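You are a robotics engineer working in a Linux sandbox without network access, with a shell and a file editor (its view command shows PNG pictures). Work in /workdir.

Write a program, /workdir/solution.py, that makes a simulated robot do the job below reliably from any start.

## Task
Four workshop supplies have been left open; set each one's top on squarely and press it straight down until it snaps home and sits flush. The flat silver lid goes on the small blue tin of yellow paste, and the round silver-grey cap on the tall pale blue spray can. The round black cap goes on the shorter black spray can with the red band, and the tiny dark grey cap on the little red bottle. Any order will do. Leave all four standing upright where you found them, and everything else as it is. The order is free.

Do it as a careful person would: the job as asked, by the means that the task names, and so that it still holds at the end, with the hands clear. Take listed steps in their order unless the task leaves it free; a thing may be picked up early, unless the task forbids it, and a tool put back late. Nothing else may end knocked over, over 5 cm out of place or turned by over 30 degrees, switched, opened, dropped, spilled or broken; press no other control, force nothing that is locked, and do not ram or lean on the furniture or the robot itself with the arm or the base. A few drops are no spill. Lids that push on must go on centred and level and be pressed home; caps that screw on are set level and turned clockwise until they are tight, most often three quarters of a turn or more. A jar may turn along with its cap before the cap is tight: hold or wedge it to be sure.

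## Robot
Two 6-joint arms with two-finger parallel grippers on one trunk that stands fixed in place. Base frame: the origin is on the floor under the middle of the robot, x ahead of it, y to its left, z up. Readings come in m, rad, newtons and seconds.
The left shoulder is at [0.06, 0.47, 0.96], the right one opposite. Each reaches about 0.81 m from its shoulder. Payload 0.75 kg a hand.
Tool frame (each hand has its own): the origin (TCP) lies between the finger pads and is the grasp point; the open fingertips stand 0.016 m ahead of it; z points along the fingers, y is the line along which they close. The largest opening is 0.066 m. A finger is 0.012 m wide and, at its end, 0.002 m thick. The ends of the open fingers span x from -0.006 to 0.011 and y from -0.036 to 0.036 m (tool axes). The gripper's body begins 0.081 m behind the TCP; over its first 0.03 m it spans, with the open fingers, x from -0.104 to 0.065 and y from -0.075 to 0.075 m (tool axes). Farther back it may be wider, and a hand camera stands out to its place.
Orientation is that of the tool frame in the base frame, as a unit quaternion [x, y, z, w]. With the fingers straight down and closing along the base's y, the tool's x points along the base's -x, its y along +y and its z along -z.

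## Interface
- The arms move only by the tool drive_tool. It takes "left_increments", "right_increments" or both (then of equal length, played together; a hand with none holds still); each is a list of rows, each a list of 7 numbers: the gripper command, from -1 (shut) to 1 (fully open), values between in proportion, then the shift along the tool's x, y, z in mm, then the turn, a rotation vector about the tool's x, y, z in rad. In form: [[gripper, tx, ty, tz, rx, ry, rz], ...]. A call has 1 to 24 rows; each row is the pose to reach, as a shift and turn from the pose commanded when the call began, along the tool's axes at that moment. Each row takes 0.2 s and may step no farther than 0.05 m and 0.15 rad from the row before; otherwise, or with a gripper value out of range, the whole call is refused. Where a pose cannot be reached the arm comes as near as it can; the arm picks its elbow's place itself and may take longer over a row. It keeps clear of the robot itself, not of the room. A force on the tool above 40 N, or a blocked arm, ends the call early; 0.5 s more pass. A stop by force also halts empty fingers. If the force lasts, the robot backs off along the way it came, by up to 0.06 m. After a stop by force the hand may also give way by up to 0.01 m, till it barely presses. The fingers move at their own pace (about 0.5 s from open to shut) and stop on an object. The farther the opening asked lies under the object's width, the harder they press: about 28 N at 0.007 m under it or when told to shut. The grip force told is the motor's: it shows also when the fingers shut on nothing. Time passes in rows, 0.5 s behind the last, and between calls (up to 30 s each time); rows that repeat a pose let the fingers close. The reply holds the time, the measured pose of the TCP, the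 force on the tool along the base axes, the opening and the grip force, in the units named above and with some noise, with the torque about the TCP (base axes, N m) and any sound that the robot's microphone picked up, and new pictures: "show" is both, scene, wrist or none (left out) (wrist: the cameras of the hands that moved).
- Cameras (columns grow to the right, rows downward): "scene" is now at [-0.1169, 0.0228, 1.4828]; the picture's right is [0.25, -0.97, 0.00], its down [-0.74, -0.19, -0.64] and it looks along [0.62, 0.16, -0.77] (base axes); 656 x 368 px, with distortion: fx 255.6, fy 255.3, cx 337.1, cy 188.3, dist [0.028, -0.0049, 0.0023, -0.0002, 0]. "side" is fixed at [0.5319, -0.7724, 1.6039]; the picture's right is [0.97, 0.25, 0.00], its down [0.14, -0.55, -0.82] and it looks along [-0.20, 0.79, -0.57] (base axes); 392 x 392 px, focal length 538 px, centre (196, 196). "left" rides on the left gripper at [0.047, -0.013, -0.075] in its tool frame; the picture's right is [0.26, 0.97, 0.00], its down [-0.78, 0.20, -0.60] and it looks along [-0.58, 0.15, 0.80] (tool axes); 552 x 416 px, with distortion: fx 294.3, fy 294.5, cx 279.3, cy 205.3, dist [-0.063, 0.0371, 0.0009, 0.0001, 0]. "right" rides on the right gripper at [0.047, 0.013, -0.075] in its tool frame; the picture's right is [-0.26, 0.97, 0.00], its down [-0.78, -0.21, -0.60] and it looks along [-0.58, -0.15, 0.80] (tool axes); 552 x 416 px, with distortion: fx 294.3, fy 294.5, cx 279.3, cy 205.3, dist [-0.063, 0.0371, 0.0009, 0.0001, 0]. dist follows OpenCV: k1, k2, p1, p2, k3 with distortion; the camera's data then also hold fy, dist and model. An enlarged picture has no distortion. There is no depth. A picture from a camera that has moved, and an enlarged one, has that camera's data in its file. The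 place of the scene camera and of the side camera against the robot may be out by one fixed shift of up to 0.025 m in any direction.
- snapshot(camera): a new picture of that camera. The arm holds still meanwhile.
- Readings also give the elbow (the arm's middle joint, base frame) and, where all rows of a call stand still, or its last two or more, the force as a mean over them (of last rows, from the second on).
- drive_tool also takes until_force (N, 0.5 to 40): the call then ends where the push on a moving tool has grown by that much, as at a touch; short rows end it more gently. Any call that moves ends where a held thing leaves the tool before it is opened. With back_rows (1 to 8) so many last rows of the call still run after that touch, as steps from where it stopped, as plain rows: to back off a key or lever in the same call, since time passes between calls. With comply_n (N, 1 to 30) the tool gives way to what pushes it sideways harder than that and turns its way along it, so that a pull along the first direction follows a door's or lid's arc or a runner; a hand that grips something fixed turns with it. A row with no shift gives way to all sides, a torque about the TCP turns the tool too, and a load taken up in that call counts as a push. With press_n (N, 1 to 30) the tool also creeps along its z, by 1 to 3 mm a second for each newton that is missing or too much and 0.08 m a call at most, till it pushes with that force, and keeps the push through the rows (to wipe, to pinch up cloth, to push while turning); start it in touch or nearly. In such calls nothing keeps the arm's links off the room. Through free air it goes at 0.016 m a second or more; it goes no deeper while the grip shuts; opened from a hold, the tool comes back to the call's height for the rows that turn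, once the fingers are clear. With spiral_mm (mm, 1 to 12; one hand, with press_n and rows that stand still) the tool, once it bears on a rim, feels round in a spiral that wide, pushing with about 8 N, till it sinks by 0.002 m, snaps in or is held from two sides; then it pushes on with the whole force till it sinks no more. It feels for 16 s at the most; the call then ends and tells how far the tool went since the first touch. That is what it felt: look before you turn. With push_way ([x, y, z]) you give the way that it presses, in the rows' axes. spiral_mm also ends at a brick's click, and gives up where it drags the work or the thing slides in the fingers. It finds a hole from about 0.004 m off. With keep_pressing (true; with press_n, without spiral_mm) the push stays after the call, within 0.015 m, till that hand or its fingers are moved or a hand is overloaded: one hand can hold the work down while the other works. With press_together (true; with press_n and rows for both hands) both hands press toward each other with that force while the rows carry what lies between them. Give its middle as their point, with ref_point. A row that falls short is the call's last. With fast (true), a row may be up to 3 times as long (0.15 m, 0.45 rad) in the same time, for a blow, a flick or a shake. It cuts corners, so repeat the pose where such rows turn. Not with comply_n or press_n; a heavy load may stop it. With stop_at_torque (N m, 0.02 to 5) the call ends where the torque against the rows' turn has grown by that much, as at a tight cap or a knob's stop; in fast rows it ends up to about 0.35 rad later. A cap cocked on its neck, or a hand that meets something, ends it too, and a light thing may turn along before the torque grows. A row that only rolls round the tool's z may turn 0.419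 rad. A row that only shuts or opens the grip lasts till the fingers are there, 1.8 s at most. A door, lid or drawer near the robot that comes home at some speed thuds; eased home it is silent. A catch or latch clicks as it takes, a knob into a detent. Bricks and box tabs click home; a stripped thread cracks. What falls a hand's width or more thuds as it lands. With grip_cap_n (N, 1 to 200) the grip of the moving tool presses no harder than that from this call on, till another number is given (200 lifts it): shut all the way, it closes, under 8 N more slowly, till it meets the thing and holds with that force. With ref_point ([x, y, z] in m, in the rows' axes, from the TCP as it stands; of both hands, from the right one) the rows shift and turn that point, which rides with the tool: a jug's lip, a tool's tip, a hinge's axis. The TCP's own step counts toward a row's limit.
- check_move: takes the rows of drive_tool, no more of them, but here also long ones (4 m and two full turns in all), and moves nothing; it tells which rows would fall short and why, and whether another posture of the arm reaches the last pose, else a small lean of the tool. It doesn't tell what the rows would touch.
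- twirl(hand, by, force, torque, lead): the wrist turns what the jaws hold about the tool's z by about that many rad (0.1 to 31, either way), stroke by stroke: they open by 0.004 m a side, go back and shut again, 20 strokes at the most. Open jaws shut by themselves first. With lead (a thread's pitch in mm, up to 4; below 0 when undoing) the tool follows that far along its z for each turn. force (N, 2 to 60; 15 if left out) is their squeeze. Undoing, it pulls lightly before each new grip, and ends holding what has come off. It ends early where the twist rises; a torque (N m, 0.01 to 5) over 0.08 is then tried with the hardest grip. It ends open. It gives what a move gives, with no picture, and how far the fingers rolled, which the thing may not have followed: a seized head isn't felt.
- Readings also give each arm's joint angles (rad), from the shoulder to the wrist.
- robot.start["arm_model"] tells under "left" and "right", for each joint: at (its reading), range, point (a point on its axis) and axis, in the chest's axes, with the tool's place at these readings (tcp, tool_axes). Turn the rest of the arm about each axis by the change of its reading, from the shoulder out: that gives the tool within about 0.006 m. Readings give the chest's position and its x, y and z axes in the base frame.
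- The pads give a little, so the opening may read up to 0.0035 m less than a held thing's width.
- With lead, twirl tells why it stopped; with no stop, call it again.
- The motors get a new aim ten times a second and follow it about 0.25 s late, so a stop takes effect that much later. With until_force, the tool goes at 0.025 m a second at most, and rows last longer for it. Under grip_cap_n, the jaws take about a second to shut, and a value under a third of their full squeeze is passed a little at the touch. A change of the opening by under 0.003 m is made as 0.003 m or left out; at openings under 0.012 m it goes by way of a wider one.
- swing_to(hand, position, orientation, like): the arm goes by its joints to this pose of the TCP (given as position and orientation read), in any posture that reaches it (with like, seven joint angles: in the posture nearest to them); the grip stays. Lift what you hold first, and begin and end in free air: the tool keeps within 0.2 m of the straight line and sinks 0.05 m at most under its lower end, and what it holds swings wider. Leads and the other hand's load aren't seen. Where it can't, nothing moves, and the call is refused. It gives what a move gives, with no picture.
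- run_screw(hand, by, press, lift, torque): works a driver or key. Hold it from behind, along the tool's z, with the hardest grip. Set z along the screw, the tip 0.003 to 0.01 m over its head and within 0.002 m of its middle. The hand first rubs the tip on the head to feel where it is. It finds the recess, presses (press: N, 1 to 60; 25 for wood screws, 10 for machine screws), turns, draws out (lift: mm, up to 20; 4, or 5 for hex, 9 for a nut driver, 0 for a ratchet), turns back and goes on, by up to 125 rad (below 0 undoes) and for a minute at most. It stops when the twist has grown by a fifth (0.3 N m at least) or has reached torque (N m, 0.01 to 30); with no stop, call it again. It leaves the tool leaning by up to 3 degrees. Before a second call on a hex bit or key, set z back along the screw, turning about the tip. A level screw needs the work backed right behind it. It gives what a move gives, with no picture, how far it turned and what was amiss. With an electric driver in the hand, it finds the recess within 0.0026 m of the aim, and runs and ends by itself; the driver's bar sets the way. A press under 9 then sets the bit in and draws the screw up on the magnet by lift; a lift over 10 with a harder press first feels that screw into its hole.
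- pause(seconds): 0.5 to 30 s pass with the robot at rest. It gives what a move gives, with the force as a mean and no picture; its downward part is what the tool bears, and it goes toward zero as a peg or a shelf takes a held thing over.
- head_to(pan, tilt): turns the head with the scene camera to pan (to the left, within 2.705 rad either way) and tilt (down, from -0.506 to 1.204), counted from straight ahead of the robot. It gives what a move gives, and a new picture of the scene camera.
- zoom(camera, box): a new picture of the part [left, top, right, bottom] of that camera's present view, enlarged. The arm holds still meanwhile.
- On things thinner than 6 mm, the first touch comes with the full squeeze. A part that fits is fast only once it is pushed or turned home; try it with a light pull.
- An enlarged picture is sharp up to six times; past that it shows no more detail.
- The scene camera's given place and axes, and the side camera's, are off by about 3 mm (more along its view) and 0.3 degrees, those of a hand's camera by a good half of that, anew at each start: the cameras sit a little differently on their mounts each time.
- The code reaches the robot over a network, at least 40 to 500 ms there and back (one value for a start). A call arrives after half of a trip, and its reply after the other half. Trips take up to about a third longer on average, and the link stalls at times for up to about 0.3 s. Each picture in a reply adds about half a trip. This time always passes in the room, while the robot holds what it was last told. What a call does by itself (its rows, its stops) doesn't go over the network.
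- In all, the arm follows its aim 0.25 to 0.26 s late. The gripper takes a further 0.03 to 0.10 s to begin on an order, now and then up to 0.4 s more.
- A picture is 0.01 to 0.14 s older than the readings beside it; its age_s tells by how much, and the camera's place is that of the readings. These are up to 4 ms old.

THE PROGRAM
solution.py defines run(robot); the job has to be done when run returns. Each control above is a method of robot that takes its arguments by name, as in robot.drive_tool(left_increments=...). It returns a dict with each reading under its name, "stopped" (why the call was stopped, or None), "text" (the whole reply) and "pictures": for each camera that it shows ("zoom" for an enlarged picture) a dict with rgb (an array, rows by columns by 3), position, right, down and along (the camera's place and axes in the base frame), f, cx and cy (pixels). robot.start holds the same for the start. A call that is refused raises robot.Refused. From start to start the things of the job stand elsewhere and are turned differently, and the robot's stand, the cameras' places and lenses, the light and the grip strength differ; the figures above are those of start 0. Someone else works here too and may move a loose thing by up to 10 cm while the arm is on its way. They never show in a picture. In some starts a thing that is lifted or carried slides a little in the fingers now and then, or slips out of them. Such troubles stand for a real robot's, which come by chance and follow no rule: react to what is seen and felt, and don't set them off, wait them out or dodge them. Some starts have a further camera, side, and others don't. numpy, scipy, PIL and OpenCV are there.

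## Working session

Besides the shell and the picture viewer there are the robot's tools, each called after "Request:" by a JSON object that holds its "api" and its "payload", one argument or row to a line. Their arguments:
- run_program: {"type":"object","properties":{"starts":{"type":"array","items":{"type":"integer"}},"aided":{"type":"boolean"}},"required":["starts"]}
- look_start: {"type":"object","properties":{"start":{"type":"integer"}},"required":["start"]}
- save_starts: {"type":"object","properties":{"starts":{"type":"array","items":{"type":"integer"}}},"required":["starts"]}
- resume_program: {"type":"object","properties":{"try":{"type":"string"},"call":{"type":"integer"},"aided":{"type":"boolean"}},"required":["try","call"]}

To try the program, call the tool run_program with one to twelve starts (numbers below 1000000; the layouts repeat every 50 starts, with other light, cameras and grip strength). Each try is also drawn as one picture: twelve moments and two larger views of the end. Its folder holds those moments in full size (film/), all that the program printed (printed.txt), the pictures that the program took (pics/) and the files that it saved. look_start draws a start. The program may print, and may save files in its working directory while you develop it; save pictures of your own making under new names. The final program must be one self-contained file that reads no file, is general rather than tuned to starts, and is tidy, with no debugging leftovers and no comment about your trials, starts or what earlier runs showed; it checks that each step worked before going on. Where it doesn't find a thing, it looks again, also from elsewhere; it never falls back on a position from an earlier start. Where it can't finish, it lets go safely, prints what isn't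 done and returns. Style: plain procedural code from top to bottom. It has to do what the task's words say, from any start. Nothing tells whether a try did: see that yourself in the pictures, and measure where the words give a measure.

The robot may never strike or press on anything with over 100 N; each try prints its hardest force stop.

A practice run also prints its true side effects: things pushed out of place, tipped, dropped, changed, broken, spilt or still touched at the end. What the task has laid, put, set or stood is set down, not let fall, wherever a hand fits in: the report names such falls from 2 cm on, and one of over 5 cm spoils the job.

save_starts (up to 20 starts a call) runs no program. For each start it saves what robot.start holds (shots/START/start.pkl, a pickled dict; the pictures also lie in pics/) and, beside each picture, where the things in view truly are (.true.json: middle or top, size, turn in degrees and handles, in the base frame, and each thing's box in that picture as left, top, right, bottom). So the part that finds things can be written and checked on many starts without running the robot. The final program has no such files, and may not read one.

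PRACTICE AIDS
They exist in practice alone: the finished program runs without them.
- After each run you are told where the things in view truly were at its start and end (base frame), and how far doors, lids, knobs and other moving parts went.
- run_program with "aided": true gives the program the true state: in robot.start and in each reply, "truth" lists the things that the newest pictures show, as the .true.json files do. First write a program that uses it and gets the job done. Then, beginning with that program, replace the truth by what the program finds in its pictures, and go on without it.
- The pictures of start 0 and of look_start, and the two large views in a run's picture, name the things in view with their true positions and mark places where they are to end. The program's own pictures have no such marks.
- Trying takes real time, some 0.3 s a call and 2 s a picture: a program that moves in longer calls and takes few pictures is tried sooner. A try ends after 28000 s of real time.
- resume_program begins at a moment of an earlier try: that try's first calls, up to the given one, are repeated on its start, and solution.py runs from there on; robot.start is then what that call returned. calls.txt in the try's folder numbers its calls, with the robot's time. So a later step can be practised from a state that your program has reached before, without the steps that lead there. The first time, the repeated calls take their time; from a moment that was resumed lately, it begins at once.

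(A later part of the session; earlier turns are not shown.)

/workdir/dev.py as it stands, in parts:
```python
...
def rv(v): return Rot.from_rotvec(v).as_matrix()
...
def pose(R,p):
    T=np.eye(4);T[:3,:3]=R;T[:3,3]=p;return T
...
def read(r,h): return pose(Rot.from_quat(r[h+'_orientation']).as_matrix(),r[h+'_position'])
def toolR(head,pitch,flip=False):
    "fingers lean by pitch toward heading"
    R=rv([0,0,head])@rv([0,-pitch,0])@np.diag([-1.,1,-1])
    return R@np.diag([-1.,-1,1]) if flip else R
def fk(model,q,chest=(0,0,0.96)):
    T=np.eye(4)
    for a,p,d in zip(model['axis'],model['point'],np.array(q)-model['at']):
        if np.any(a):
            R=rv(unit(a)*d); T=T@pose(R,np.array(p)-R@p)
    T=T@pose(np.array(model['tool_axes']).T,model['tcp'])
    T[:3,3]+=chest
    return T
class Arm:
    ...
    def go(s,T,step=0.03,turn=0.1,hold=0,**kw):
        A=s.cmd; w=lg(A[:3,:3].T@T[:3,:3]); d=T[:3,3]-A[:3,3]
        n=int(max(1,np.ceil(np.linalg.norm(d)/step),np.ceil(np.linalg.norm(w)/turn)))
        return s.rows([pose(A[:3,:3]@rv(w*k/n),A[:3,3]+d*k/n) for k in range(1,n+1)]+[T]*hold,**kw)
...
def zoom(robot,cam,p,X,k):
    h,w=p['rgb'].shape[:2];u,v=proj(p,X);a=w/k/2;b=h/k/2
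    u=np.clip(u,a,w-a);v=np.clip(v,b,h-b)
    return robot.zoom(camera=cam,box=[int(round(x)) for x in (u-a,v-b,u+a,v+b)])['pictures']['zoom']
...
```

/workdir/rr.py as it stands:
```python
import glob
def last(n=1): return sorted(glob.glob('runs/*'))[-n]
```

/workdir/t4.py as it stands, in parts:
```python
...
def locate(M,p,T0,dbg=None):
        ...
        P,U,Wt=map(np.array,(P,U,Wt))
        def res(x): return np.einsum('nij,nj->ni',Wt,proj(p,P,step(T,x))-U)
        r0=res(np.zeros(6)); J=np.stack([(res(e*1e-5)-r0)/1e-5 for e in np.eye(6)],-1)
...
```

```bash
cd /workdir; head -32 $(ls -d runs/* | tail -1)/printed.txt
```

```text
q [0.1083 0.4128 1.4489 0.     1.2799 0.0083]
  0   0.7  -0.7   1.7 |   -4    0    5   13   -4   -5 | [0.  0.6 5.6] [0.02, 0.38, 0.0] |   0.3  -2.6  -1.6   0.1  -0.0   0.0
  6   1.0  -0.8  -3.2 |   -3    1    9   13   -8   -5 | [ 2.9 -0.2  6.8] [0.0, 0.45, 0.02] |  -0.2  -3.3  -2.8  -0.1  -0.6   0.0
 12   0.7  -1.0  -9.0 |   -3    2    7   13   -8   -5 | [1.2 0.4 8.2] [0.06, 0.48, -0.05] |   0.1  -3.9  -2.7   0.0  -0.2   0.0
 18   0.9  -1.1  -9.2 |   -3   12   12   13  -16   -5 | [ 7.1  1.6 20. ] [-0.04, 0.7, -0.02] |   0.4  -9.6  -7.9   0.1  -1.5  -0.0
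 24   0.9  -1.2  -9.2 |   -3   25   11   14  -19   -5 | [ 2.8  0.8 25. ] [0.01, 0.8, -0.02] |   0.2 -11.7  -8.0   0.0  -0.7   0.0
 30   1.1  -1.3  -9.4 |   -3   34   17   14  -30   -5 | [-1.  -0.5 33.1] [-0.03, 1.08, -0.03] |  -0.2 -15.3  -9.2  -0.2   0.1  -0.0
q [ 0.1025  0.18    2.1217 -3.1093  0.0602  3.1109]
  0   1.8  -1.3   2.3 |    6    1    9 -6156   11 6167 | [1.6 0.1 5.8] [-0.08, 0.45, 0.01] |  -0.0  -2.9  -2.7   0.0   1.1   0.0
  6   1.0  -2.4  -4.0 |    4    3    7  -26   14   35 | [ 1.2 -1.2  6.3] [-0.09, 0.44, 0.04] |  -0.6  -3.2  -2.7   0.0   1.1  -0.0
 12   2.1  -2.2  -4.8 |    4   12    6  -25    7   35 | [-1.   0.4 12.2] [0.0, 0.46, -0.02] |   0.2  -6.0  -4.3  -0.0   1.8   0.0
 18   3.6  -2.1  -5.0 |    4   21   10  -24    8   34 | [-5.7 -0.4 16.1] [0.02, 0.45, -0.04] |   0.1  -7.7  -4.2  -0.0   1.9  -0.0
 24   4.6  -2.1  -5.3 |    4   32   10  -21    5   32 | [-9.8 -0.3 20.5] [-0.08, 0.53, 0.01] |   0.3  -9.7  -4.5  -0.0   2.1   0.0
 30   5.8  -2.0  -5.4 |    4   43   10  -21    3   32 | [-14.5  -1.4  25.2] [-0.07, 0.5, 0.0] |   0.0 -11.9  -4.7  -0.0   2.4  -0.0
 36   7.3  -1.7  -5.7 |    4   53   12   -8    1   19 | [-18.   -2.5  29.4] [-0.1, 0.5, 0.02] |  -0.4 -13.9  -5.2   0.0   2.8   0.0
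q [ 0.009   0.2823  1.9627  1.3389  0.5744 -1.8138]
  0   1.8  -0.7   1.9 |    1    0   10   19   -0   -6 | [1.9 0.  4.4] [0.12, 0.12, 0.36] |  -0.2  -2.2  -2.1   0.5  -0.1   0.0
  6   1.3  -0.6  -2.8 |   -1    5    8   25    3  -15 | [ 0.7 -0.9  6.4] [0.11, 0.08, 0.33] |  -0.5  -3.2  -2.5   0.5   0.0   0.0
 12   2.2  -0.5  -2.9 |    0   16    8   18    0  -10 | [-1.4 -1.7 11.1] [0.13, 0.17, 0.35] |  -0.7  -5.4  -3.4   0.8   0.3   0.0
 18   2.6  -0.5  -3.0 |    2   27    8   15   -4   -9 | [-7.2 -3.2 15.8] [-0.01, 0.1, 0.11] |  -0.8  -7.5  -3.3   0.7   1.0  -0.0
 24   3.3  -0.3  -3.2 |    2   39    8   14   -4  -10 | [-11.3  -3.2  21.5] [-0.02, 0.13, 0.15] |  -0.3 -10.1  -4.0   0.9   1.7   0.0
 30   4.2  -0.2  -3.2 |    2   50    7    7   -6   -6 | [-16.1  -4.   26. ] [-0.03, 0.2, 0.06] |  -0.2 -12.2  -4.0   0.9   2.3  -0.0
 36   4.4  -0.2  -3.3 |    4   63    4    4  -10   -4 | [-18.4  -3.4  29.5] [-0.22, 0.19, -0.08] |   0.3 -13.8  -4.5   1.1   2.9   0.0
time_s: 51.3
left_position: [0.3001, 0.4705, 1.1586]
left_orientation: [0.001, 1.0, 0.0, -0.004]
left_force: [-0.2, 0.0, 0.3]
left_mean force: [-0.26, -0.12, -0.15]
left_ft_torque: [-0.02, -0.03, -0.03]
left_finger_gap: 0.066
left_finger_force: 0.0
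left_joint angles: [-0.002, -0.335, 0.0, 1.583, 0.0, 1.904, -0.005]
```

```bash
cd /workdir; cat > solution.py <<'E'
import sys; sys.path.insert(0,'/workdir')
from dev import *
def run(robot):
    L=Arm(robot,'left'); R=Arm(robot,'right')
    L.go(pose(toolR(0,0),[0.28,0.47,1.2])); R.go(pose(toolR(0,0),[0.28,-0.47,1.2]))
    r=robot.head_to(pan=0.0,tilt=0.75); p=r['pictures']['scene']
    maps=[p]; h,w=p['rgb'].shape[:2]; k=1400/p['f']
    for v in (0.09,-0.16):
        for u in (-0.66,-0.22,0.22,0.66):
            X=p['position']+p['along']+u*p['right']+v*p['down']
            maps.append(zoom(robot,'scene',p,X,k))
    th={t['name']:np.array(t['centre']) for t in r['truth']}
    out=[]
    def shot(A,tag,zs=()):
        A.go(A.cmd,hold=2,show='wrist'); pic=A.r['pictures'][A.h]
        out.append(dict(h=A.h,tag=tag,T=A.T,q=A.q,gap=A.r[A.h+'_finger_gap'],pic=pic,zooms=[(n,zoom(robot,A.h,pic,X,k)) for n,X,k in zs]))
    Z=th['zinc spray can']; G=th['glue activator can']; B=th['threadlock bottle']; Tn=th['flux tin']
    lid=np.array([0.4,-0.082,0.9]); sc=lid+[0,.12,.02]; bc=lid+[0,.24,.02]; tc=lid+[0,.35,.007]
    def at(A,head,pitch,P,roll=0): A.go(pose(toolR(head,pitch)@rv([roll,0,0]),P),step=0.025)
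    at(R,0.9,0.0,[0.42,-0.3,1.12]); shot(R,'c')
    at(R,-0.6,0.3,[0.5,-0.25,1.1],0.3); shot(R,'c')
    at(R,0.3,-0.3,[0.45,-0.2,1.05],-0.3); shot(R,'c')
    at(R,-0.87,0,Tn+[0,0,0.07]); shot(R,'tin',[('tin',Tn,2.5)])
    at(R,0.6,0.4,Tn+[-.03,-.03,0.05]); shot(R,'tin',[('tin',Tn,2.5)])
    at(R,1.57,0,lid+[0,0,0.07]); shot(R,'lid',[('lid',lid,2.5)])
    at(R,0.8,0.5,lid+[-.02,-.03,0.06]); shot(R,'lid',[('lid',lid,2.5)])
    at(R,1.2,0.6,sc+[-.02,-.04,0.05]); shot(R,'sc',[('sc',sc,2.5)])
    for g in (0.5,0,-0.5):
        R.g=g; R.go(R.cmd,hold=3); shot(R,'fingers')
    R.g=1
    at(R,1.0,0.6,[0.35,-0.1,1.15]); shot(R,'c')
    at(R,0.9,0.95,Z+[-.03,-.04,0.16]); shot(R,'zinc',[('zinc',Z+[0,0,.08],2)])
    at(R,0.9,0.6,Z+[-.06,-.08,0.17]); shot(R,'zinc',[('zinc',Z+[0,0,.08],2.5)])
    at(R,0,0,[0.28,-0.47,1.2])
    at(L,-0.9,0.0,[0.42,0.35,1.15]); shot(L,'c')
    at(L,0.6,0.3,[0.5,0.4,1.12],0.3); shot(L,'c')
    at(L,-0.3,-0.3,[0.42,0.38,1.06],-0.3); shot(L,'c')
    at(L,-0.9,0.3,[0.38,0.3,1.0]); shot(L,'bottle',[('bottle',B,4),('tc',tc,6)])
    at(L,-1.3,0.6,[0.39,0.30,0.98]); shot(L,'bottle',[('bottle',B,4),('tc',tc,6),('bc',bc,3)])
    at(L,-0.5,0.6,[0.34,0.19,1.0]); shot(L,'bc',[('bc',bc,3),('bottle',B,4)])
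    at(L,-0.4,0.6,[0.36,0.3,1.13]); shot(L,'c')
    at(L,-0.4,0.9,G+[-.04,.02,0.13]); shot(L,'glue',[('glue',G+[0,0,.07],2)])
    at(L,-0.4,0.3,G+[-.04,.02,0.16]); shot(L,'glue',[('glue',G+[0,0,.07],3)])
    at(L,0,0,[0.28,0.47,1.2])
    at(L,0,1.3,[0.3,0.47,1.45])
    for g in (1,0.5,0,-0.5):
        L.g=g; L.go(L.cmd,hold=3); shot(L,'fingers')
    pickle.dump(dict(maps=maps,truth=r['truth'],out=out),open('cal.pkl','wb'))
E
```

```text
(no output)
```

Request:
{"api": "run_program", "payload": {
  "starts": [6],
  "aided": true
}}

```text
start 6: the program ran to its end; ended at 125 s after 84 calls; force stops 0; side effects: none; picture: runs/010_start6/film.png
truly, at the start (base frame, m): flux tin middle [0.456, -0.159, 0.908], turned -50.0 degrees; zinc spray can middle [0.524, 0.047, 0.988], turned -144.0 degrees; glue activator can middle [0.527, 0.262, 0.972], turned 138.0 degrees; threadlock bottle middle [0.376, 0.233, 0.925], turned -29.0 degrees; glue activator can button middle [0.527, 0.262, 1.053], slid to -0.0 (shut 0.0, open 0.003); glue activator can cap middle [0.4, 0.158, 0.919], turned -90.0 degrees; threadlock cap middle [0.4, 0.268, 0.907], turned -90.0 degrees; zinc spray can button middle [0.524, 0.047, 1.086], slid to -0.0 (shut 0.0, open 0.003); zinc spray can cap middle [0.4, 0.038, 0.919], turned -90.0 degrees; flux tin lid middle [0.4, -0.082, 0.902], turned -90.0 degrees; aluminium block middle [0.66, -0.44, 0.915], turned -90.0 degrees
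truly, at the end (base frame, m): flux tin middle [0.456, -0.159, 0.908], turned -50.0 degrees; zinc spray can middle [0.524, 0.047, 0.988], turned -144.0 degrees; glue activator can middle [0.527, 0.262, 0.972], turned 138.0 degrees; threadlock bottle middle [0.376, 0.233, 0.925], turned -29.0 degrees
truly, parts that move: glue activator can button slides from 0 (shut) to 3 (open) mm: -0 at the start, -0 to -0 on the way, -0 at the end; zinc spray can button slides from 0 (shut) to 3 (open) mm: -0 at the start, -0 to -0 on the way, -0 at the end; kitchen scale tare button slides from 0 (shut) to 2 (open) mm: -0 at the start, -0 to -0 on the way, -0 at the end; desk fan vanes turns from 0 (shut) to 180 (open) degrees: 0 at the start, 0 to 0 on the way, 0 at the end; desk fan speed dial turns from 0 (shut) to 120 (open) degrees: 0 at the start, 0 to 0 on the way, 0 at the end; top side bench drawer slides from 0 (shut) to 420 (open) mm: -0 at the start, -0 to -0 on the way, -0 at the end; middle side bench drawer slides from 0 (shut) to 420 (open) mm: 0 at the start, 0 to 0 on the way, 0 at the end
```

```bash
cd /workdir; cat > t8.py <<'E'
from dev import *
from rr import last
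D=pickle.load(open(last()+'/cal.pkl','rb'))
ims=[cv2.resize(z['rgb'],(480,362),interpolation=cv2.INTER_AREA) for o in D['out'] for n,z in o['zooms']]
ims+=[np.zeros_like(ims[0])]*(-len(ims)%4)
cv2.imwrite('v/a.png',np.vstack([np.hstack(ims[i:i+4]) for i in range(0,len(ims),4)])[:,:,::-1])
E
python3 t8.py; cp $(ls -d runs/* | tail -1)/cal.pkl cal6.pkl
```

```text
(no output)
```

View /workdir/v/a.png

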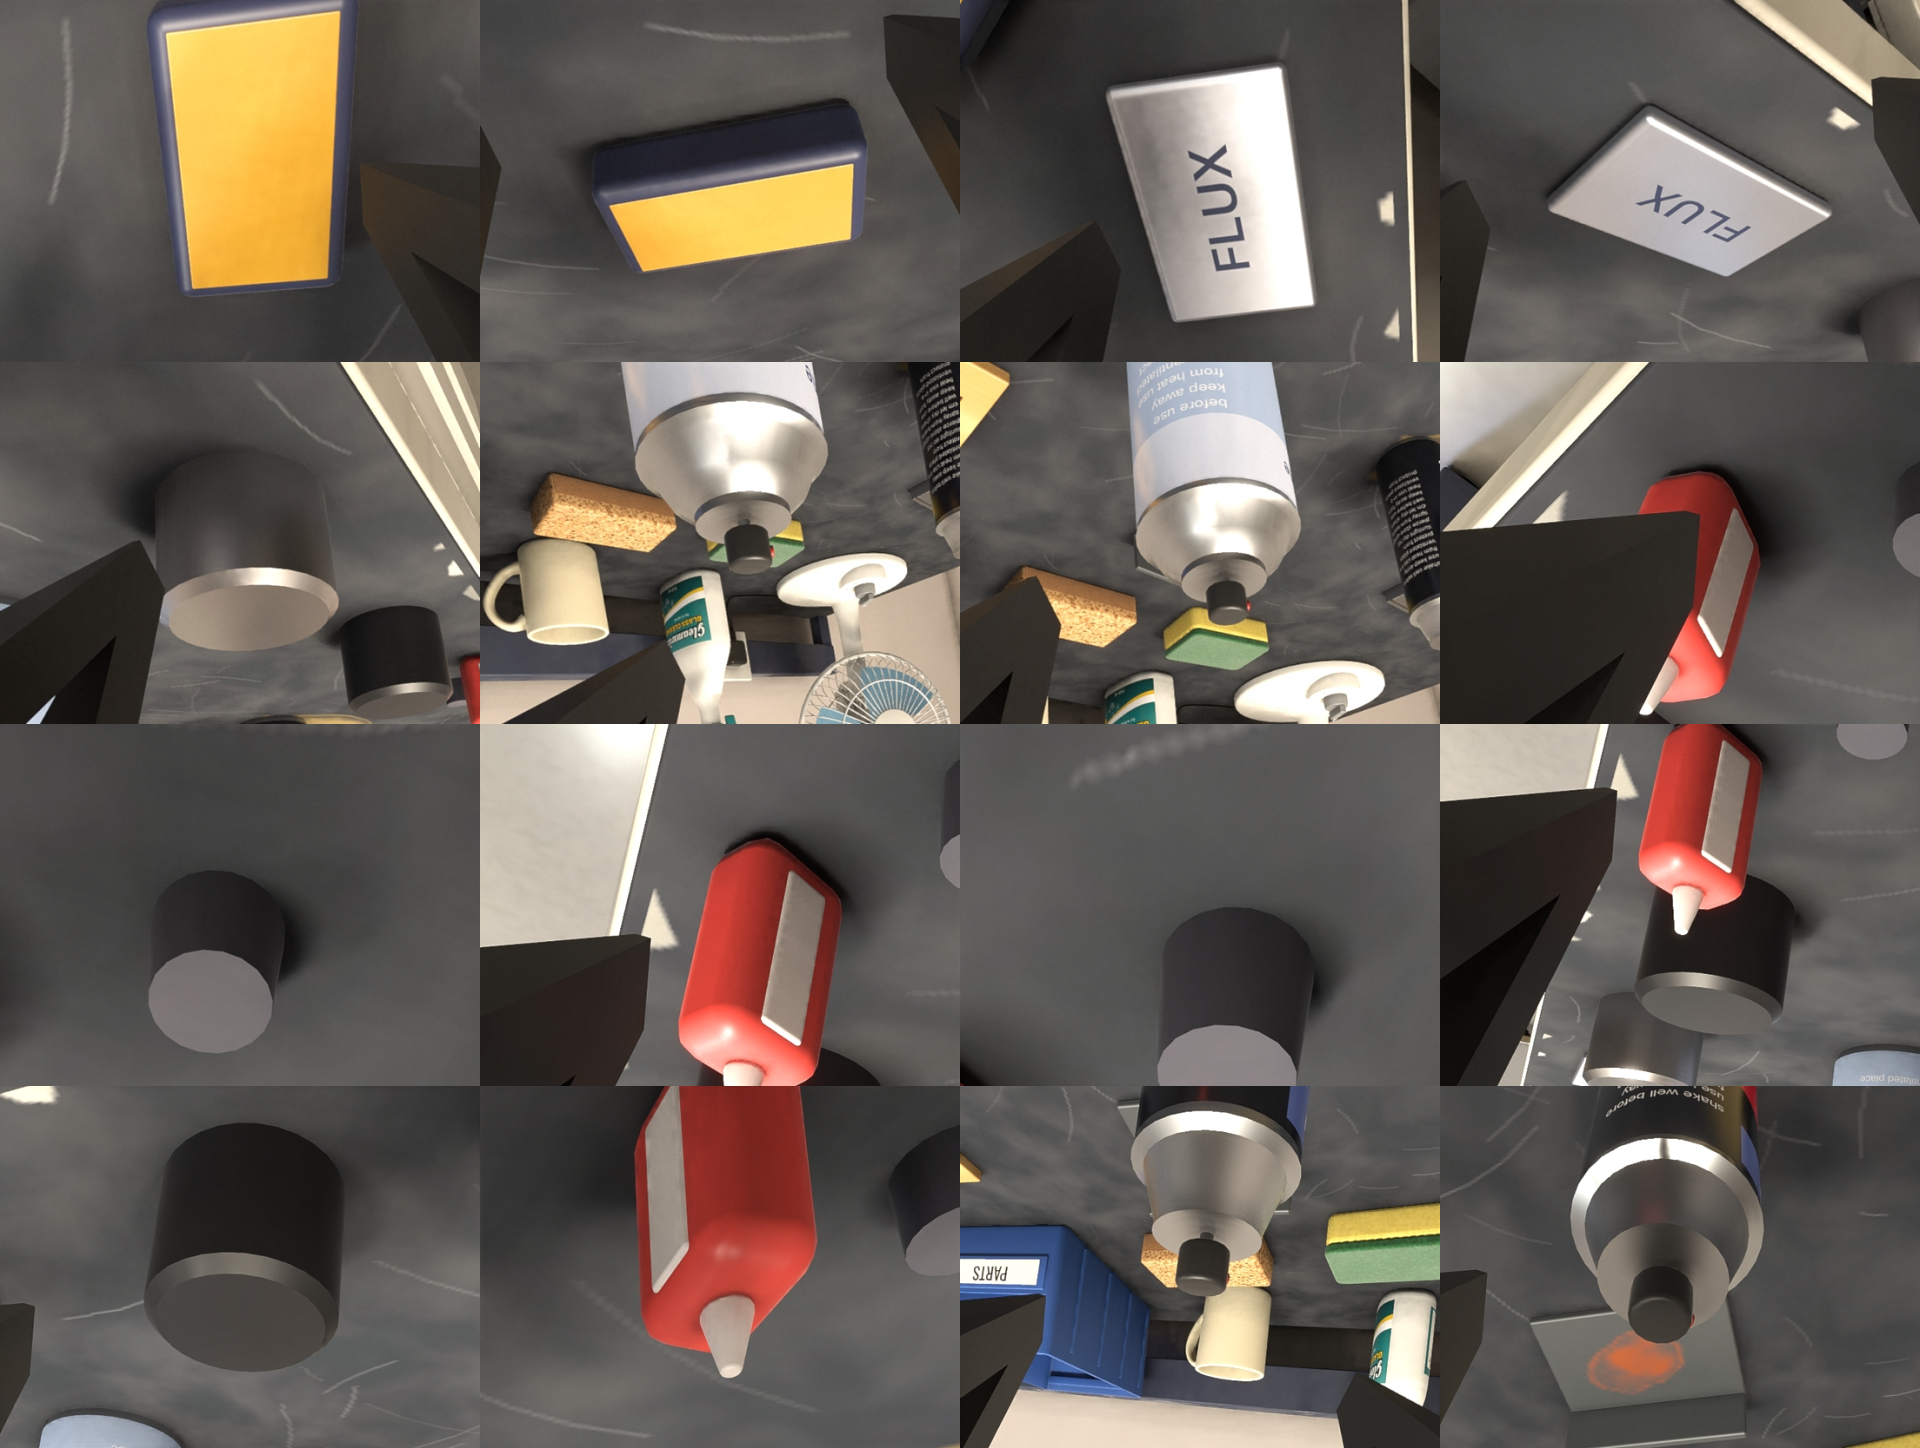

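```bash
mkdir -p /workdir/src; cd /workdir/src; cat > p1_geom.py <<'E'
from types import SimpleNamespace

import cv2
import numpy as np
from numpy.linalg import inv, norm
from scipy.spatial import ConvexHull
from scipy.spatial.transform import Rotation

MM = 0.001
DEG = np.pi / 180
BENCH = 0.9  # height of the bench top; the calibration takes up any difference
UP = np.array([0.0, 0.0, 1.0])
HANDS = ("left", "right")


# ---------------------------------------------------------------- geometry

def unit(v):
    return v / norm(v, axis=-1, keepdims=True)


def turn(vector):
    return cv2.Rodrigues(np.array(vector, float))[0]


def turn_vector(rotation):
    return Rotation.from_matrix(rotation).as_rotvec()


def pose(rotation, place):
    frame = np.eye(4)
    frame[:3, :3], frame[:3, 3] = rotation, place
    return frame


def nudged(frame, change):
    """The frame shifted by change[:3] and turned about its origin by change[3:]."""
    return pose(turn(change[3:]) @ frame[:3, :3], frame[:3, 3] + change[:3])


def shifted(frame, shift):
    return pose(frame[:3, :3], frame[:3, 3] + shift)


def difference(frame, other):
    """The change that takes other to frame."""
    return np.r_[frame[:3, 3] - other[:3, 3], turn_vector(frame[:3, :3] @ other[:3, :3].T)]


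def placed(frame, points):
    return points @ frame[:3, :3].T + frame[:3, 3]


def standing(x, y, yaw=0.0):
    return pose(turn(UP * yaw), (x, y, BENCH))


def lean(frame):
    return np.arccos(np.clip(frame[2, 2], -1, 1))


def given_camera(picture):
    axes = np.array([picture["right"], picture["down"], picture["along"]]).T
    return pose(turn(turn_vector(axes)), picture["position"])


def project(picture, camera, points):
    seen = (points - camera[:3, 3]) @ camera[:3, :3]
    depth = np.maximum(seen[..., 2], 1e-4)
    x, y = seen[..., 0] / depth, seen[..., 1] / depth
    if "dist" in picture:
        k1, k2, p1, p2, k3 = picture["dist"]
        r2 = np.minimum(x * x + y * y, 3.0)
        gain = 1 + r2 * (k1 + r2 * (k2 + r2 * k3))
        x, y = (x * gain + 2 * p1 * x * y + p2 * (r2 + 2 * x * x),
                y * gain + p1 * (r2 + 2 * y * y) + 2 * p2 * x * y)
    return np.stack([picture["cx"] + picture["f"] * x,
                     picture["cy"] + picture.get("fy", picture["f"]) * y], -1)


def sight_lines(picture):
    """The line of sight of every pixel, in the camera's own axes."""
    rows, columns = picture["rgb"].shape[:2]
    pixels = np.stack(np.meshgrid(np.arange(columns), np.arange(rows)), -1).astype(float)
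    lens = np.array([[picture["f"], 0, picture["cx"]],
                     [0, picture.get("fy", picture["f"]), picture["cy"]], [0, 0, 1]])
    flat = cv2.undistortPoints(pixels.reshape(-1, 1, 2), lens, np.array(picture.get("dist", [0.0] * 5)))
    return np.dstack([flat.reshape(rows, columns, 2), np.ones((rows, columns))])


def on_bench(camera, lines):
    ways = lines @ camera[:3, :3].T
    return camera[:3, 3] + ways * ((BENCH - camera[2, 3]) / np.minimum(ways[..., 2:], -1e-3))


def in_picture(picture, pixels, border=0):
    rows, columns = picture["rgb"].shape[:2]
    return np.all((pixels >= border) & (pixels <= np.array([columns, rows]) - 1 - border), -1)


def sample(image, pixels):
    pixels = pixels.astype(np.float32)
    return cv2.remap(image, pixels[..., 0], pixels[..., 1], cv2.INTER_LINEAR, borderMode=cv2.BORDER_REPLICATE)


def slopes(function, size, step=1e-5):
    """The derivatives at zero of a function of a vector, along a new last axis."""
    here = function(np.zeros(size))
    return np.stack([(function(change * step) - here) / step for change in np.eye(size)], -1)


# ---------------------------------------------------------------- the arms' kinematics

def about_y(angle):
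    c, s, o = np.cos(angle), np.sin(angle), np.zeros_like(angle)
    return np.stack([c, o, s, o, o + 1, o, -s, o, c], -1).reshape(np.shape(angle) + (3, 3))


def about_z(angle):
    c, s, o = np.cos(angle), np.sin(angle), np.zeros_like(angle)
    return np.stack([c, -s, o, s, c, o, o, o, o + 1], -1).reshape(np.shape(angle) + (3, 3))


def describe_arm(start, hand):
    """Link lengths, limits and camera mount of one arm, with its state for the control."""
    model, joints = start["arm_model"][hand], [0, 1, 3, 4, 5, 6]
    chest = np.array(start["chest position"])
    shoulder, elbow, wrist = (chest + model["point"][k] for k in (1, 3, 5))
    tool = pose(turn(turn_vector(np.array(model["tool_axes"]).T)), chest + model["tcp"])
    mirror = np.sign(model["axis"][0][2])
    signs = np.array([mirror, 1, 1, mirror, 1, mirror])
    joint_angles = signs * np.array(model["at"])[joints]
    upper = (elbow - shoulder) @ about_z(joint_angles[0])
    return SimpleNamespace(
        name=hand, shoulder=shoulder, signs=signs, joints=joints, limits=np.array(model["range"])[joints],
        lengths=(norm(upper), norm(wrist - elbow), norm(tool[:3, 3] - wrist)),
        bend=np.arctan2(upper[0], upper[2]) - joint_angles[1],
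        mount=inv(tool) @ given_camera(start["pictures"][hand]),
        errors=np.arange(21) + 6 + 21 * HANDS.index(hand),
        command=tool, lead=np.zeros(6), way=np.zeros(6), grip=1.0, held=None)


def links(arm, q):
    """Elbow, wrist, tool axes and tool point for joint angles of any leading shape."""
    waist = about_z(q[..., 0])
    elbow = arm.shoulder + arm.lengths[0] * (waist @ about_y(q[..., 1] + arm.bend))[..., 2]
    forearm = waist @ about_y(q[..., 1] + q[..., 2])
    wrist = elbow + arm.lengths[1] * forearm[..., 2]
    axes = forearm @ about_z(q[..., 3]) @ about_y(q[..., 4]) @ about_z(q[..., 5])
    return elbow, wrist, axes, wrist + arm.lengths[2] * axes[..., 2]


def forward(arm, q):
    return pose(*links(arm, q)[2:])


def jacobian(arm, q):
    elbow, wrist, axes, tip = links(arm, q)
    across = about_z(q[0])[:, 1]
    hinges = np.array([UP, across, across, unit(wrist - elbow), axes @ about_z(-q[5])[:, 1], axes[:, 2]])
    points = np.array([arm.shoulder, arm.shoulder, elbow, wrist, wrist, wrist])
    return np.vstack([np.cross(hinges, tip - points).T, hinges.T])


def inverse(arm, frames, flip=1):
    """Joint angles for tool frames of any leading shape; the elbow is straight where out of reach."""
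    upper, fore, hand = arm.lengths
    wrist = frames[..., :3, 3] - hand * frames[..., :3, 2] - arm.shoulder
    waist = np.arctan2(wrist[..., 1], wrist[..., 0])
    elbow = np.arccos(np.clip((np.sum(wrist ** 2, -1) - upper ** 2 - fore ** 2) / (2 * upper * fore), -1, 1))
    slope = (np.arctan2(norm(wrist[..., :2], axis=-1), wrist[..., 2])
             - np.arctan2(fore * np.sin(elbow), upper + fore * np.cos(elbow)))
    rest = np.swapaxes(about_z(waist) @ about_y(slope + elbow), -1, -2) @ frames[..., :3, :3]
    return np.stack([waist, slope - arm.bend, elbow + arm.bend,
                     np.arctan2(flip * rest[..., 1, 2], flip * rest[..., 0, 2]),
                     flip * np.arccos(np.clip(rest[..., 2, 2], -1, 1)),
                     np.arctan2(flip * rest[..., 2, 1], -flip * rest[..., 2, 0])], -1)


def weight_torques(arm, q):
    """About what the shoulder, the elbow and the wrist bear of the arm's own weight (N m)."""
    elbow, wrist, _, tip = links(arm, q)
    out = about_z(q[0])[:, 0]
    upper, fore, hand = (elbow - arm.shoulder) @ out, (wrist - elbow) @ out, (tip - wrist) @ out
    return np.array([20 * upper + 12 * fore + 2.5 * hand, 12 * fore + 2.5 * hand, 2.5 * hand])
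E
cat > p2_calib.py <<'E'


# ---------------------------------------------------------------- calibration
# One Kalman state holds the scene camera's error (6 numbers) and, for each arm, its joints'
# offsets (6), its sag (3), its camera's seat (6) and a rest that drifts as the arm travels (6).
# It is measured by matching the bench's grain in a hand's picture with the survey picture.

SCENE_SPREAD = [15 * MM] * 3 + [0.35 * DEG] * 3
ARM_SPREAD = ([0.008] * 3 + [0.04] * 3 + [0.001, 0.002, 0.01] + [2 * MM] * 3 + [0.25 * DEG] * 3
              + [2 * MM, 2 * MM, 4 * MM] + [0.1 * DEG] * 3)
DRIFT = np.array([0.4 * MM] * 3 + [0.06 * DEG] * 3)  # for each root of a radian travelled


def tool_error(arm, errors, q):
    """The true tool frame in the axes of the one that is read."""
    bent = q + errors[:6]
    bent[[1, 2, 4]] += errors[6:9] * (weight_torques(arm, q) - (6.0, 3.5, 0.0))
    return inv(forward(arm, q)) @ nudged(forward(arm, bent), errors[15:])


def true_tool(job, arm):
    return arm.read @ tool_error(arm, job.errors[arm.errors], arm.q)


def true_camera(job, picture, errors=None):
    errors = job.errors if errors is None else errors
    arm = picture["arm"]
    if arm is None:
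        return nudged(given_camera(picture), errors[:6])
    return picture_tool(picture, errors) @ nudged(arm.mount, errors[arm.errors][9:15])


def picture_tool(picture, errors):
    arm = picture["arm"]
    return given_camera(picture) @ inv(arm.mount) @ tool_error(arm, errors[arm.errors], picture["q"])


def log_grey(picture):
    return np.log(picture["rgb"].astype(np.float32).mean(2) + 5)


def grain(grey, valid, blur):
    weight = valid.astype(np.float32)
    fine, coarse = (cv2.GaussianBlur(grey * weight, (0, 0), s) / (cv2.GaussianBlur(weight, (0, 0), s) + 1e-6)
                    for s in (blur, 5 * blur))
    return np.tanh((fine - coarse) / 0.04) * weight


def match_patches(expected, valid, seen, half, search):
    """Where patches of the expected picture lie in the one seen, and how sharply in each direction."""
    seen = cv2.copyMakeBorder(seen, search, search, search, search, cv2.BORDER_CONSTANT, value=0)
    found = []
    for v in range(half, expected.shape[0] - half, half + 2):
        for u in range(half, expected.shape[1] - half, half + 2):
            patch = np.s_[v - half:v + half + 1, u - half:u + half + 1]
            if valid[patch].mean() < 0.85:
                continue
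            window = seen[v - half:v + half + 1 + 2 * search, u - half:u + half + 1 + 2 * search]
            scores = cv2.matchTemplate(window, expected[patch], cv2.TM_CCOEFF_NORMED)
            _, best, _, (i, j) = cv2.minMaxLoc(scores)
            if best < 0.45 or min(i, j) == 0 or max(i, j) == 2 * search:
                continue
            near = scores[j - 1:j + 2, i - 1:i + 2].astype(float)
            skew = (near[0, 2] + near[2, 0] - near[0, 0] - near[2, 2]) / 4
            curve = np.array([[2 * best - near[1, 0] - near[1, 2], skew], [skew, 2 * best - near[0, 1] - near[2, 1]]])
            sharp, ways = np.linalg.eigh(curve)
            if sharp[0] > 1e-4:
                rest = np.linalg.solve(curve, [near[1, 2] - near[1, 0], near[2, 1] - near[0, 1]]) / 2
                there = np.array([u + i - search, v + j - search]) + np.clip(rest, -1, 1)
                found.append(((u, v), there, (ways * np.sqrt(sharp / sharp[1])).T))
    return [np.array(column) for column in zip(*found)]


def robust_update(misses, slope, spread, tolerance):
    """Kalman step for pixel misses among which many are wrong: (change, new spread, number that agree)."""
    random, trust = np.random.default_rng(0), inv(spread)
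    change, support = None, -1
    for _ in range(250):
        few = random.choice(len(misses), 3, replace=False)
        rows = slope[few].reshape(6, -1)
        guess = spread @ rows.T @ np.linalg.solve(rows @ spread @ rows.T + np.eye(6) * tolerance ** 2, misses[few].ravel())
        score = np.exp(-0.5 * np.sum((misses - slope @ guess) ** 2, 1) / tolerance ** 2).sum() - 0.1 * guess @ trust @ guess
        if change is None or score > support:
            change, support = guess, score
    rows = slope.reshape(2 * len(misses), -1)
    for _ in range(10):
        left = np.sum((misses - slope @ change) ** 2, 1) / tolerance ** 2
        weighted = rows.T * np.repeat(1 / (1 + left) ** 2, 2) / tolerance ** 2
        after = inv(trust + weighted @ rows)
        change = after @ weighted @ misses.ravel()
    return change, after, int(np.sum(left < 2))


def calibrate(job, picture):
    """Refine the calibration by one picture of a hand's camera; False if it shows too little bench."""
    arm, survey = picture["arm"], job.survey
    drifting = arm.errors[15:]
    job.spread[drifting, drifting] += DRIFT ** 2 * np.abs(picture["q"] - arm.calibrated_at).sum()
    arm.calibrated_at = picture["q"]
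    lines, grey, errors = sight_lines(picture), log_grey(picture), job.errors
    for blur, half, search, tolerance in ((1.6, 22, 50, 4.0), (1.1, 16, 8, 1.5), (1.0, 16, 3, 0.8)):
        camera, scene = true_camera(job, picture, errors), true_camera(job, survey, errors)
        spots = on_bench(camera, lines)
        there = project(survey, scene, spots)
        valid = ((sample(survey["bare"], there) > 0.99) & in_picture(survey, there)
                 & (norm(spots - camera[:3, 3], axis=-1) < 5 * (camera[2, 3] - BENCH)))
        matches = match_patches(grain(sample(survey["grey"], there), valid, blur), valid,
                                grain(grey, np.ones_like(valid), blur), half, search)
        if not matches or len(matches[0]) < 12:
            return False
        pixels, seen, sharpness = matches
        scene_lines = (spots[pixels[:, 1], pixels[:, 0]] - scene[:3, 3]) @ scene[:3, :3]

        def expected(change):
            marks = on_bench(true_camera(job, survey, errors + change), scene_lines)
            return np.einsum("nij,nj->ni", sharpness, project(picture, true_camera(job, picture, errors + change), marks) - seen)

        slope = slopes(expected, len(errors))
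        misses = slope @ (errors - job.errors) - expected(0 * errors)
        change, spread, agreeing = robust_update(misses, slope, job.spread, tolerance)
        errors = job.errors + change
    if agreeing < max(15, 0.5 * len(misses)):
        return False
    job.errors, job.spread = errors, (spread + spread.T) / 2
    return True


# ---------------------------------------------------------------- the survey picture

SURVEY_FOCUS = 1400.0


def stitched(tiles):
    """Enlarged pictures of one view, joined into one."""
    low = np.min([-np.array([t["cx"], t["cy"]]) / t["f"] for t in tiles], 0) * SURVEY_FOCUS
    high = np.max([(np.array(t["rgb"].shape[1::-1]) - 1 - (t["cx"], t["cy"])) / t["f"] for t in tiles], 0) * SURVEY_FOCUS
    size = tuple((high - low).astype(int))
    total, weight = np.zeros(size[::-1] + (3,), np.float32), np.zeros(size[::-1], np.float32)
    for tile in tiles:
        scale = SURVEY_FOCUS / tile["f"]
        warp = np.array([[scale, 0, -low[0] - scale * tile["cx"]], [0, scale, -low[1] - scale * tile["cy"]]])
        ramps = [np.clip(np.minimum(np.arange(n), np.arange(n)[::-1]) - 2, 0, 30) for n in tile["rgb"].shape[:2]]
        share = cv2.warpAffine(np.outer(*ramps).astype(np.float32), warp, size)
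        total += share[..., None] * cv2.warpAffine(tile["rgb"].astype(np.float32), warp, size, flags=cv2.INTER_CUBIC)
        weight += share
    covered = weight > 0
    total[covered] /= weight[covered, None]
    total[~covered] = np.median(total[covered][::50], 0)
    return dict(tiles[0], rgb=np.clip(total + 0.5, 0, 255).astype(np.uint8), covered=covered,
                f=SURVEY_FOCUS, cx=-low[0], cy=-low[1], arm=None)


def bench_colour(job, picture):
    """The bench's colour in a picture: the median over the part of it where the work stands."""
    spots = np.stack(np.meshgrid(np.arange(0.4, 0.7, 0.004), np.arange(-0.45, 0.45, 0.004), [BENCH]), -1).reshape(-1, 3)
    pixels = project(picture, true_camera(job, picture), spots)
    pixels = pixels[in_picture(picture, pixels)].astype(int)
    colours = picture["rgb"][pixels[:, 1], pixels[:, 0]] if len(pixels) > 30 else picture["rgb"].reshape(-1, 3)
    return np.median(colours, 0).astype(np.float32) + 5


def mark_bare_bench(job, survey):
    """Note which pixels of the survey show the bench top itself."""
    colour = np.log((cv2.medianBlur(survey["rgb"], 9).astype(np.float32) + 5) / bench_colour(job, survey))
    plain = (np.abs(colour.mean(2)) < 0.42) & (np.ptp(colour, axis=2) < 0.2) & survey["covered"]
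    _, labels, sizes, _ = cv2.connectedComponentsWithStats(cv2.erode(plain.astype(np.uint8), np.ones((7, 7))))
    survey["bare"] = (labels == 1 + np.argmax(sizes[1:, cv2.CC_STAT_AREA])).astype(np.float32)
    survey["grey"] = log_grey(survey)
E
cd ..; cat > mk.py <<'E'
import glob,sys
def source(): return ''.join(open(f).read() for f in sorted(glob.glob('/workdir/src/p*.py')))
if __name__=='__main__':
    s=source()
    for f in sys.argv[1:]: s+='\n\n'+open(f).read()
    open('/workdir/solution.py','w').write(s)
E
cat > core.py <<'E'
import mk,pickle,json,time,glob,sys
exec(compile(mk.source(),'core_src','exec'))
np.set_printoptions(precision=2,suppress=True,linewidth=170)
def offline(start):
    st=pickle.load(open(f'/workdir/shots/{start}/start.pkl','rb'))
    job=SimpleNamespace(arms={h:describe_arm(st,h) for h in HANDS},errors=np.zeros(48),spread=np.diag(np.array(SCENE_SPREAD+ARM_SPREAD*2)**2))
    for a in job.arms.values(): a.calibrated_at=np.zeros(6)
    return job
E
cat > t9.py <<'E'
from core import *
job=offline(6); D=pickle.load(open('cal6.pkl','rb'))
print(job.arms['left'].lengths,job.arms['left'].bend,job.arms['right'].lengths,job.arms['right'].bend)
job.survey=stitched(D['maps'][1:]); mark_bare_bench(job,job.survey)
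im=job.survey['rgb'].copy(); im[...,1]+=np.uint8(25*job.survey['bare'])*(im[...,1]<220)
cv2.imwrite('v/a.png',cv2.resize(im[:,:,::-1],None,fx=.6,fy=.6,interpolation=cv2.INTER_AREA))
views=[]
for o in D['out']:
    arm=job.arms[o['h']]; q=o['q'][arm.joints]*arm.signs
    p=dict(o['pic'],arm=arm,q=q,gap=o['gap']); t=time.time()
    a=picture_tool(p,job.errors); ok=calibrate(job,p); d=difference(picture_tool(p,job.errors),a)
    print(o['h'],o['tag'].ljust(8),ok,d[:3]/MM,d[3:]/DEG,'scene',job.errors[:3]/MM,job.errors[3:6]/DEG,'%.1f'%(time.time()-t))
    sc=job.errors[:6].copy()
    views.append((o['tag'],p,job.errors.copy(),[(n,dict(z,arm=arm,q=q,gap=o['gap'])) for n,z in o['zooms']]))
for h in HANDS: print(job.errors[job.arms[h].errors]*1000);print(np.sqrt(np.diag(job.spread))[job.arms[h].errors]*1000)
print(np.sqrt(np.diag(job.spread))[:6]*1000)
pickle.dump((job,views),open('job6.pkl','wb'))
E
python3 t9.py
```

```text
(np.float64(0.3058497997383684), np.float64(0.2999405607782981), np.float64(0.19970851258772118)) 0.19598307587713693 (np.float64(0.3058239035785136), np.float64(0.30000628326753426), np.float64(0.19970445663529893)) 0.1959287226288698
right c        True [-1.81 -8.16  2.21] [-2.41  0.35  1.63] scene [ 2.59  2.76 -8.47] [-0.56  0.15 -0.03] 0.4
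right c        True [-0.1   0.62 -1.92] [-0.07  0.14 -0.13] scene [ 1.82  4.05 -3.8 ] [-0.49  0.18 -0.04] 0.3
right c        True [0.71 1.16 3.6 ] [-0.18  0.05  0.02] scene [-4.05  8.18  1.35] [-0.53  0.16 -0.09] 0.5
right tin      True [-0.86 -0.38 -2.86] [0.04 0.11 0.03] scene [-0.21  6.78 -2.76] [-0.54  0.18 -0.09] 0.5
right tin      True [-2.07 -0.96 -2.69] [0.13 0.19 0.04] scene [-0.22  6.82 -3.8 ] [-0.53  0.17 -0.12] 0.4
right lid      True [-0.19  0.6  -0.02] [ 0.02 -0.03  0.03] scene [ 2.11  6.29 -6.15] [-0.53  0.16 -0.12] 0.3
right lid      True [-0.63 -0.67 -0.86] [ 0.05  0.02 -0.04] scene [ 2.18  6.26 -6.39] [-0.52  0.16 -0.14] 0.3
right sc       True [-0.31  0.09  0.29] [ 0.    0.05 -0.01] scene [ 2.58  6.27 -6.89] [-0.52  0.16 -0.15] 0.3
right fingers  True [ 0.18 -0.28  0.05] [ 0.01  0.   -0.02] scene [ 2.74  6.12 -6.92] [-0.52  0.16 -0.17] 0.3
right fingers  True [-0.06  0.12  0.03] [0.01 0.01 0.01] scene [ 2.64  6.18 -6.9 ] [-0.52  0.16 -0.16] 0.3
right fingers  True [ 0.24 -0.28 -0.07] [ 0.    0.02 -0.02] scene [ 2.93  6.12 -6.86] [-0.52  0.16 -0.19] 0.3
right c        True [0.85 0.56 0.21] [ 0.07 -0.03 -0.02] scene [ 3.5   6.53 -7.06] [-0.53  0.16 -0.2 ] 0.3
right zinc     True [ 0.32 -0.11  0.41] [ 0.11 -0.04 -0.03] scene [ 4.25  6.39 -7.76] [-0.53  0.16 -0.21] 0.2
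right zinc     True [0.33 0.92 0.26] [ 0.07 -0.03 -0.03] scene [ 4.42  6.32 -8.17] [-0.53  0.16 -0.21] 0.2
left c        True [-1.74  5.38  4.36] [ 2.98 -0.57 -1.41] scene [ 5.07  8.44 -7.7 ] [-0.54  0.17 -0.22] 0.3
left c        True [-0.41 -1.96 -1.41] [-0.    0.13  0.08] scene [ 4.02  9.14 -7.77] [-0.55  0.16 -0.12] 0.3
left c        True [ 0.6  -0.47 -1.61] [ 0.05 -0.   -0.12] scene [ 4.55  8.93 -7.85] [-0.56  0.17 -0.14] 0.4
left bottle   True [-1.12  0.84 -1.23] [-0.02  0.07  0.13] scene [ 4.43  8.33 -8.05] [-0.56  0.17 -0.1 ] 0.3
left bottle   True [ 0.4   0.08 -0.15] [-0.04 -0.06  0.04] scene [ 4.54  8.43 -8.12] [-0.56  0.17 -0.11] 0.3
left bc       True [-0.76 -1.49 -0.82] [-0.13  0.11 -0.02] scene [ 5.18  8.32 -8.45] [-0.57  0.17 -0.13] 0.3
left c        True [0.31 0.01 0.7 ] [ 0.01 -0.03 -0.06] scene [ 5.89  8.37 -8.98] [-0.58  0.18 -0.14] 0.3
left glue     True [-0.11 -0.19  0.09] [-0.01 -0.04 -0.01] scene [ 5.87  8.3  -9.04] [-0.58  0.17 -0.13] 0.2
left glue     True [0.31 0.01 0.27] [-0.05 -0.05  0.04] scene [ 5.98  8.35 -9.18] [-0.58  0.18 -0.13] 0.3
left fingers  False [0. 0. 0.] [0. 0. 0.] scene [ 5.98  8.35 -9.18] [-0.58  0.18 -0.13] 0.1
left fingers  False [0. 0. 0.] [0. 0. 0.] scene [ 5.98  8.35 -9.18] [-0.58  0.18 -0.13] 0.0
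left fingers  False [0. 0. 0.] [0. 0. 0.] scene [ 5.98  8.35 -9.18] [-0.58  0.18 -0.13] 0.0
left fingers  False [0. 0. 0.] [0. 0. 0.] scene [ 5.98  8.35 -9.18] [-0.58  0.18 -0.13] 0.0
[-16.92   0.27   1.04  54.13   6.55  24.85  -0.09   0.39   0.05   2.76  -1.78  -3.11  -3.44  -1.72   0.51  -1.24  -1.71   0.25   0.66  -0.55   0.63]
[3.33 3.18 3.76 1.51 2.38 4.74 0.47 1.68 4.75 0.5  0.53 0.71 1.38 1.49 4.31 2.09 1.87 1.52 2.97 2.95 2.89]
[  6.41   8.82 -11.66 -32.83  32.15 -27.48  -0.32  -1.51   5.4    0.12  -0.31  -1.89   4.14  -4.14  -0.37   0.9    0.72  -0.27   3.49  -0.47   2.51]
[3.06 3.53 3.08 1.58 2.03 4.69 0.33 1.4  4.41 0.36 0.4  0.72 1.08 1.06 4.31 2.09 1.75 1.48 2.38 2.7  2.61]
[1.87 1.83 1.   0.53 0.56 2.78]
```

View /workdir/v/a.png

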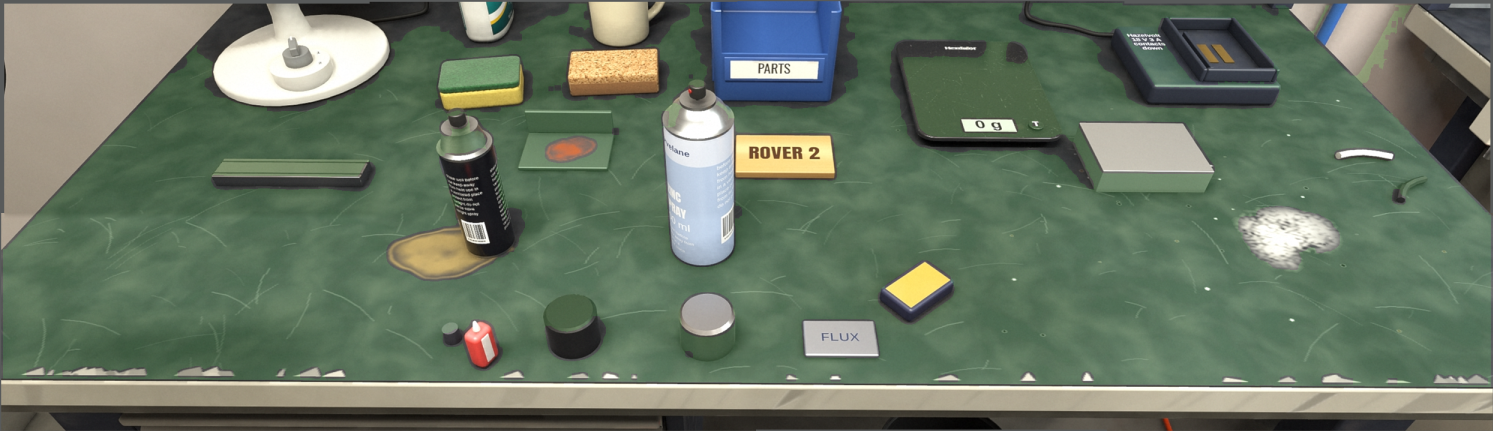

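```bash
cd /workdir; cat > t10.py <<'E'
from core import *
job,views=pickle.load(open('job6.pkl','rb'))
def reg(p,z):
    w=sample(p['rgb'].astype(np.float32).mean(2),project(p,given_camera(p),sight_lines(z)@given_camera(z)[:3,:3].T+p['position']))
    k=z['f']/p['f']; g=cv2.GaussianBlur(z['rgb'].astype(np.float32).mean(2),(0,0),k*.7)
    M=np.eye(2,3,dtype=np.float32); cv2.findTransformECC(w,g,M,cv2.MOTION_TRANSLATION)
    return k,M[:,2],M[:,2]/(k-1)
D=pickle.load(open('cal6.pkl','rb'))
for z in D['maps'][1:4]: print(*reg(D['maps'][0],z))
for tag,p,e,zs in views[3:20:2]:
    for n,z in zs: print(n,*reg(p,z))
F=[p for tag,p,e,zs in views if tag=='fingers'][-4:]
print([p['gap'] for p in F])
ims=[]
for p in (F[0],F[2]):
    im=cv2.resize((255*(p['rgb']/255.)**.6).astype(np.uint8)[:,:,::-1],None,fx=1.8,fy=1.8,interpolation=cv2.INTER_CUBIC)
    for u in range(0,552,50): cv2.line(im,(int(u*1.8),0),(int(u*1.8),800),(0,160,0),1); cv2.putText(im,str(u),(int(u*1.8),12),0,.45,(0,0,255))
    for u in range(0,416,50): cv2.line(im,(0,int(u*1.8)),(1000,int(u*1.8)),(0,160,0),1); cv2.putText(im,str(u),(0,int(u*1.8)),0,.45,(0,0,255))
    ims.append(im)
cv2.imwrite('v/a.png',np.hstack(ims))
E
python3 t10.py
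```

```text
4.564209848728677 [1.2  2.02] [0.34 0.57]
4.5471515931766975 [1.19 1.74] [0.33 0.49]
4.5471515931766975 [1.43 1.63] [0.4  0.46]
tin 2.4345905538566086 [0.73 0.82] [0.51 0.57]
lid 2.4403669724770642 [0.62 0.08] [0.43 0.06]
sc 2.4471627590893648 [0.85 0.27] [0.59 0.18]
zinc 2.4471627590893648 [0.61 0.43] [0.42 0.3 ]
bottle 3.8916072035338085 [1.67 0.58] [0.58 0.2 ]
tc 5.903499830105335 [2.43 3.13] [0.5  0.64]
bc 2.9191301393136255 [1.02 0.43] [0.53 0.22]
bottle 3.8345225959904856 [ 2.16 -0.39] [ 0.76 -0.14]
[0.066, 0.05, 0.0328, 0.016]
```

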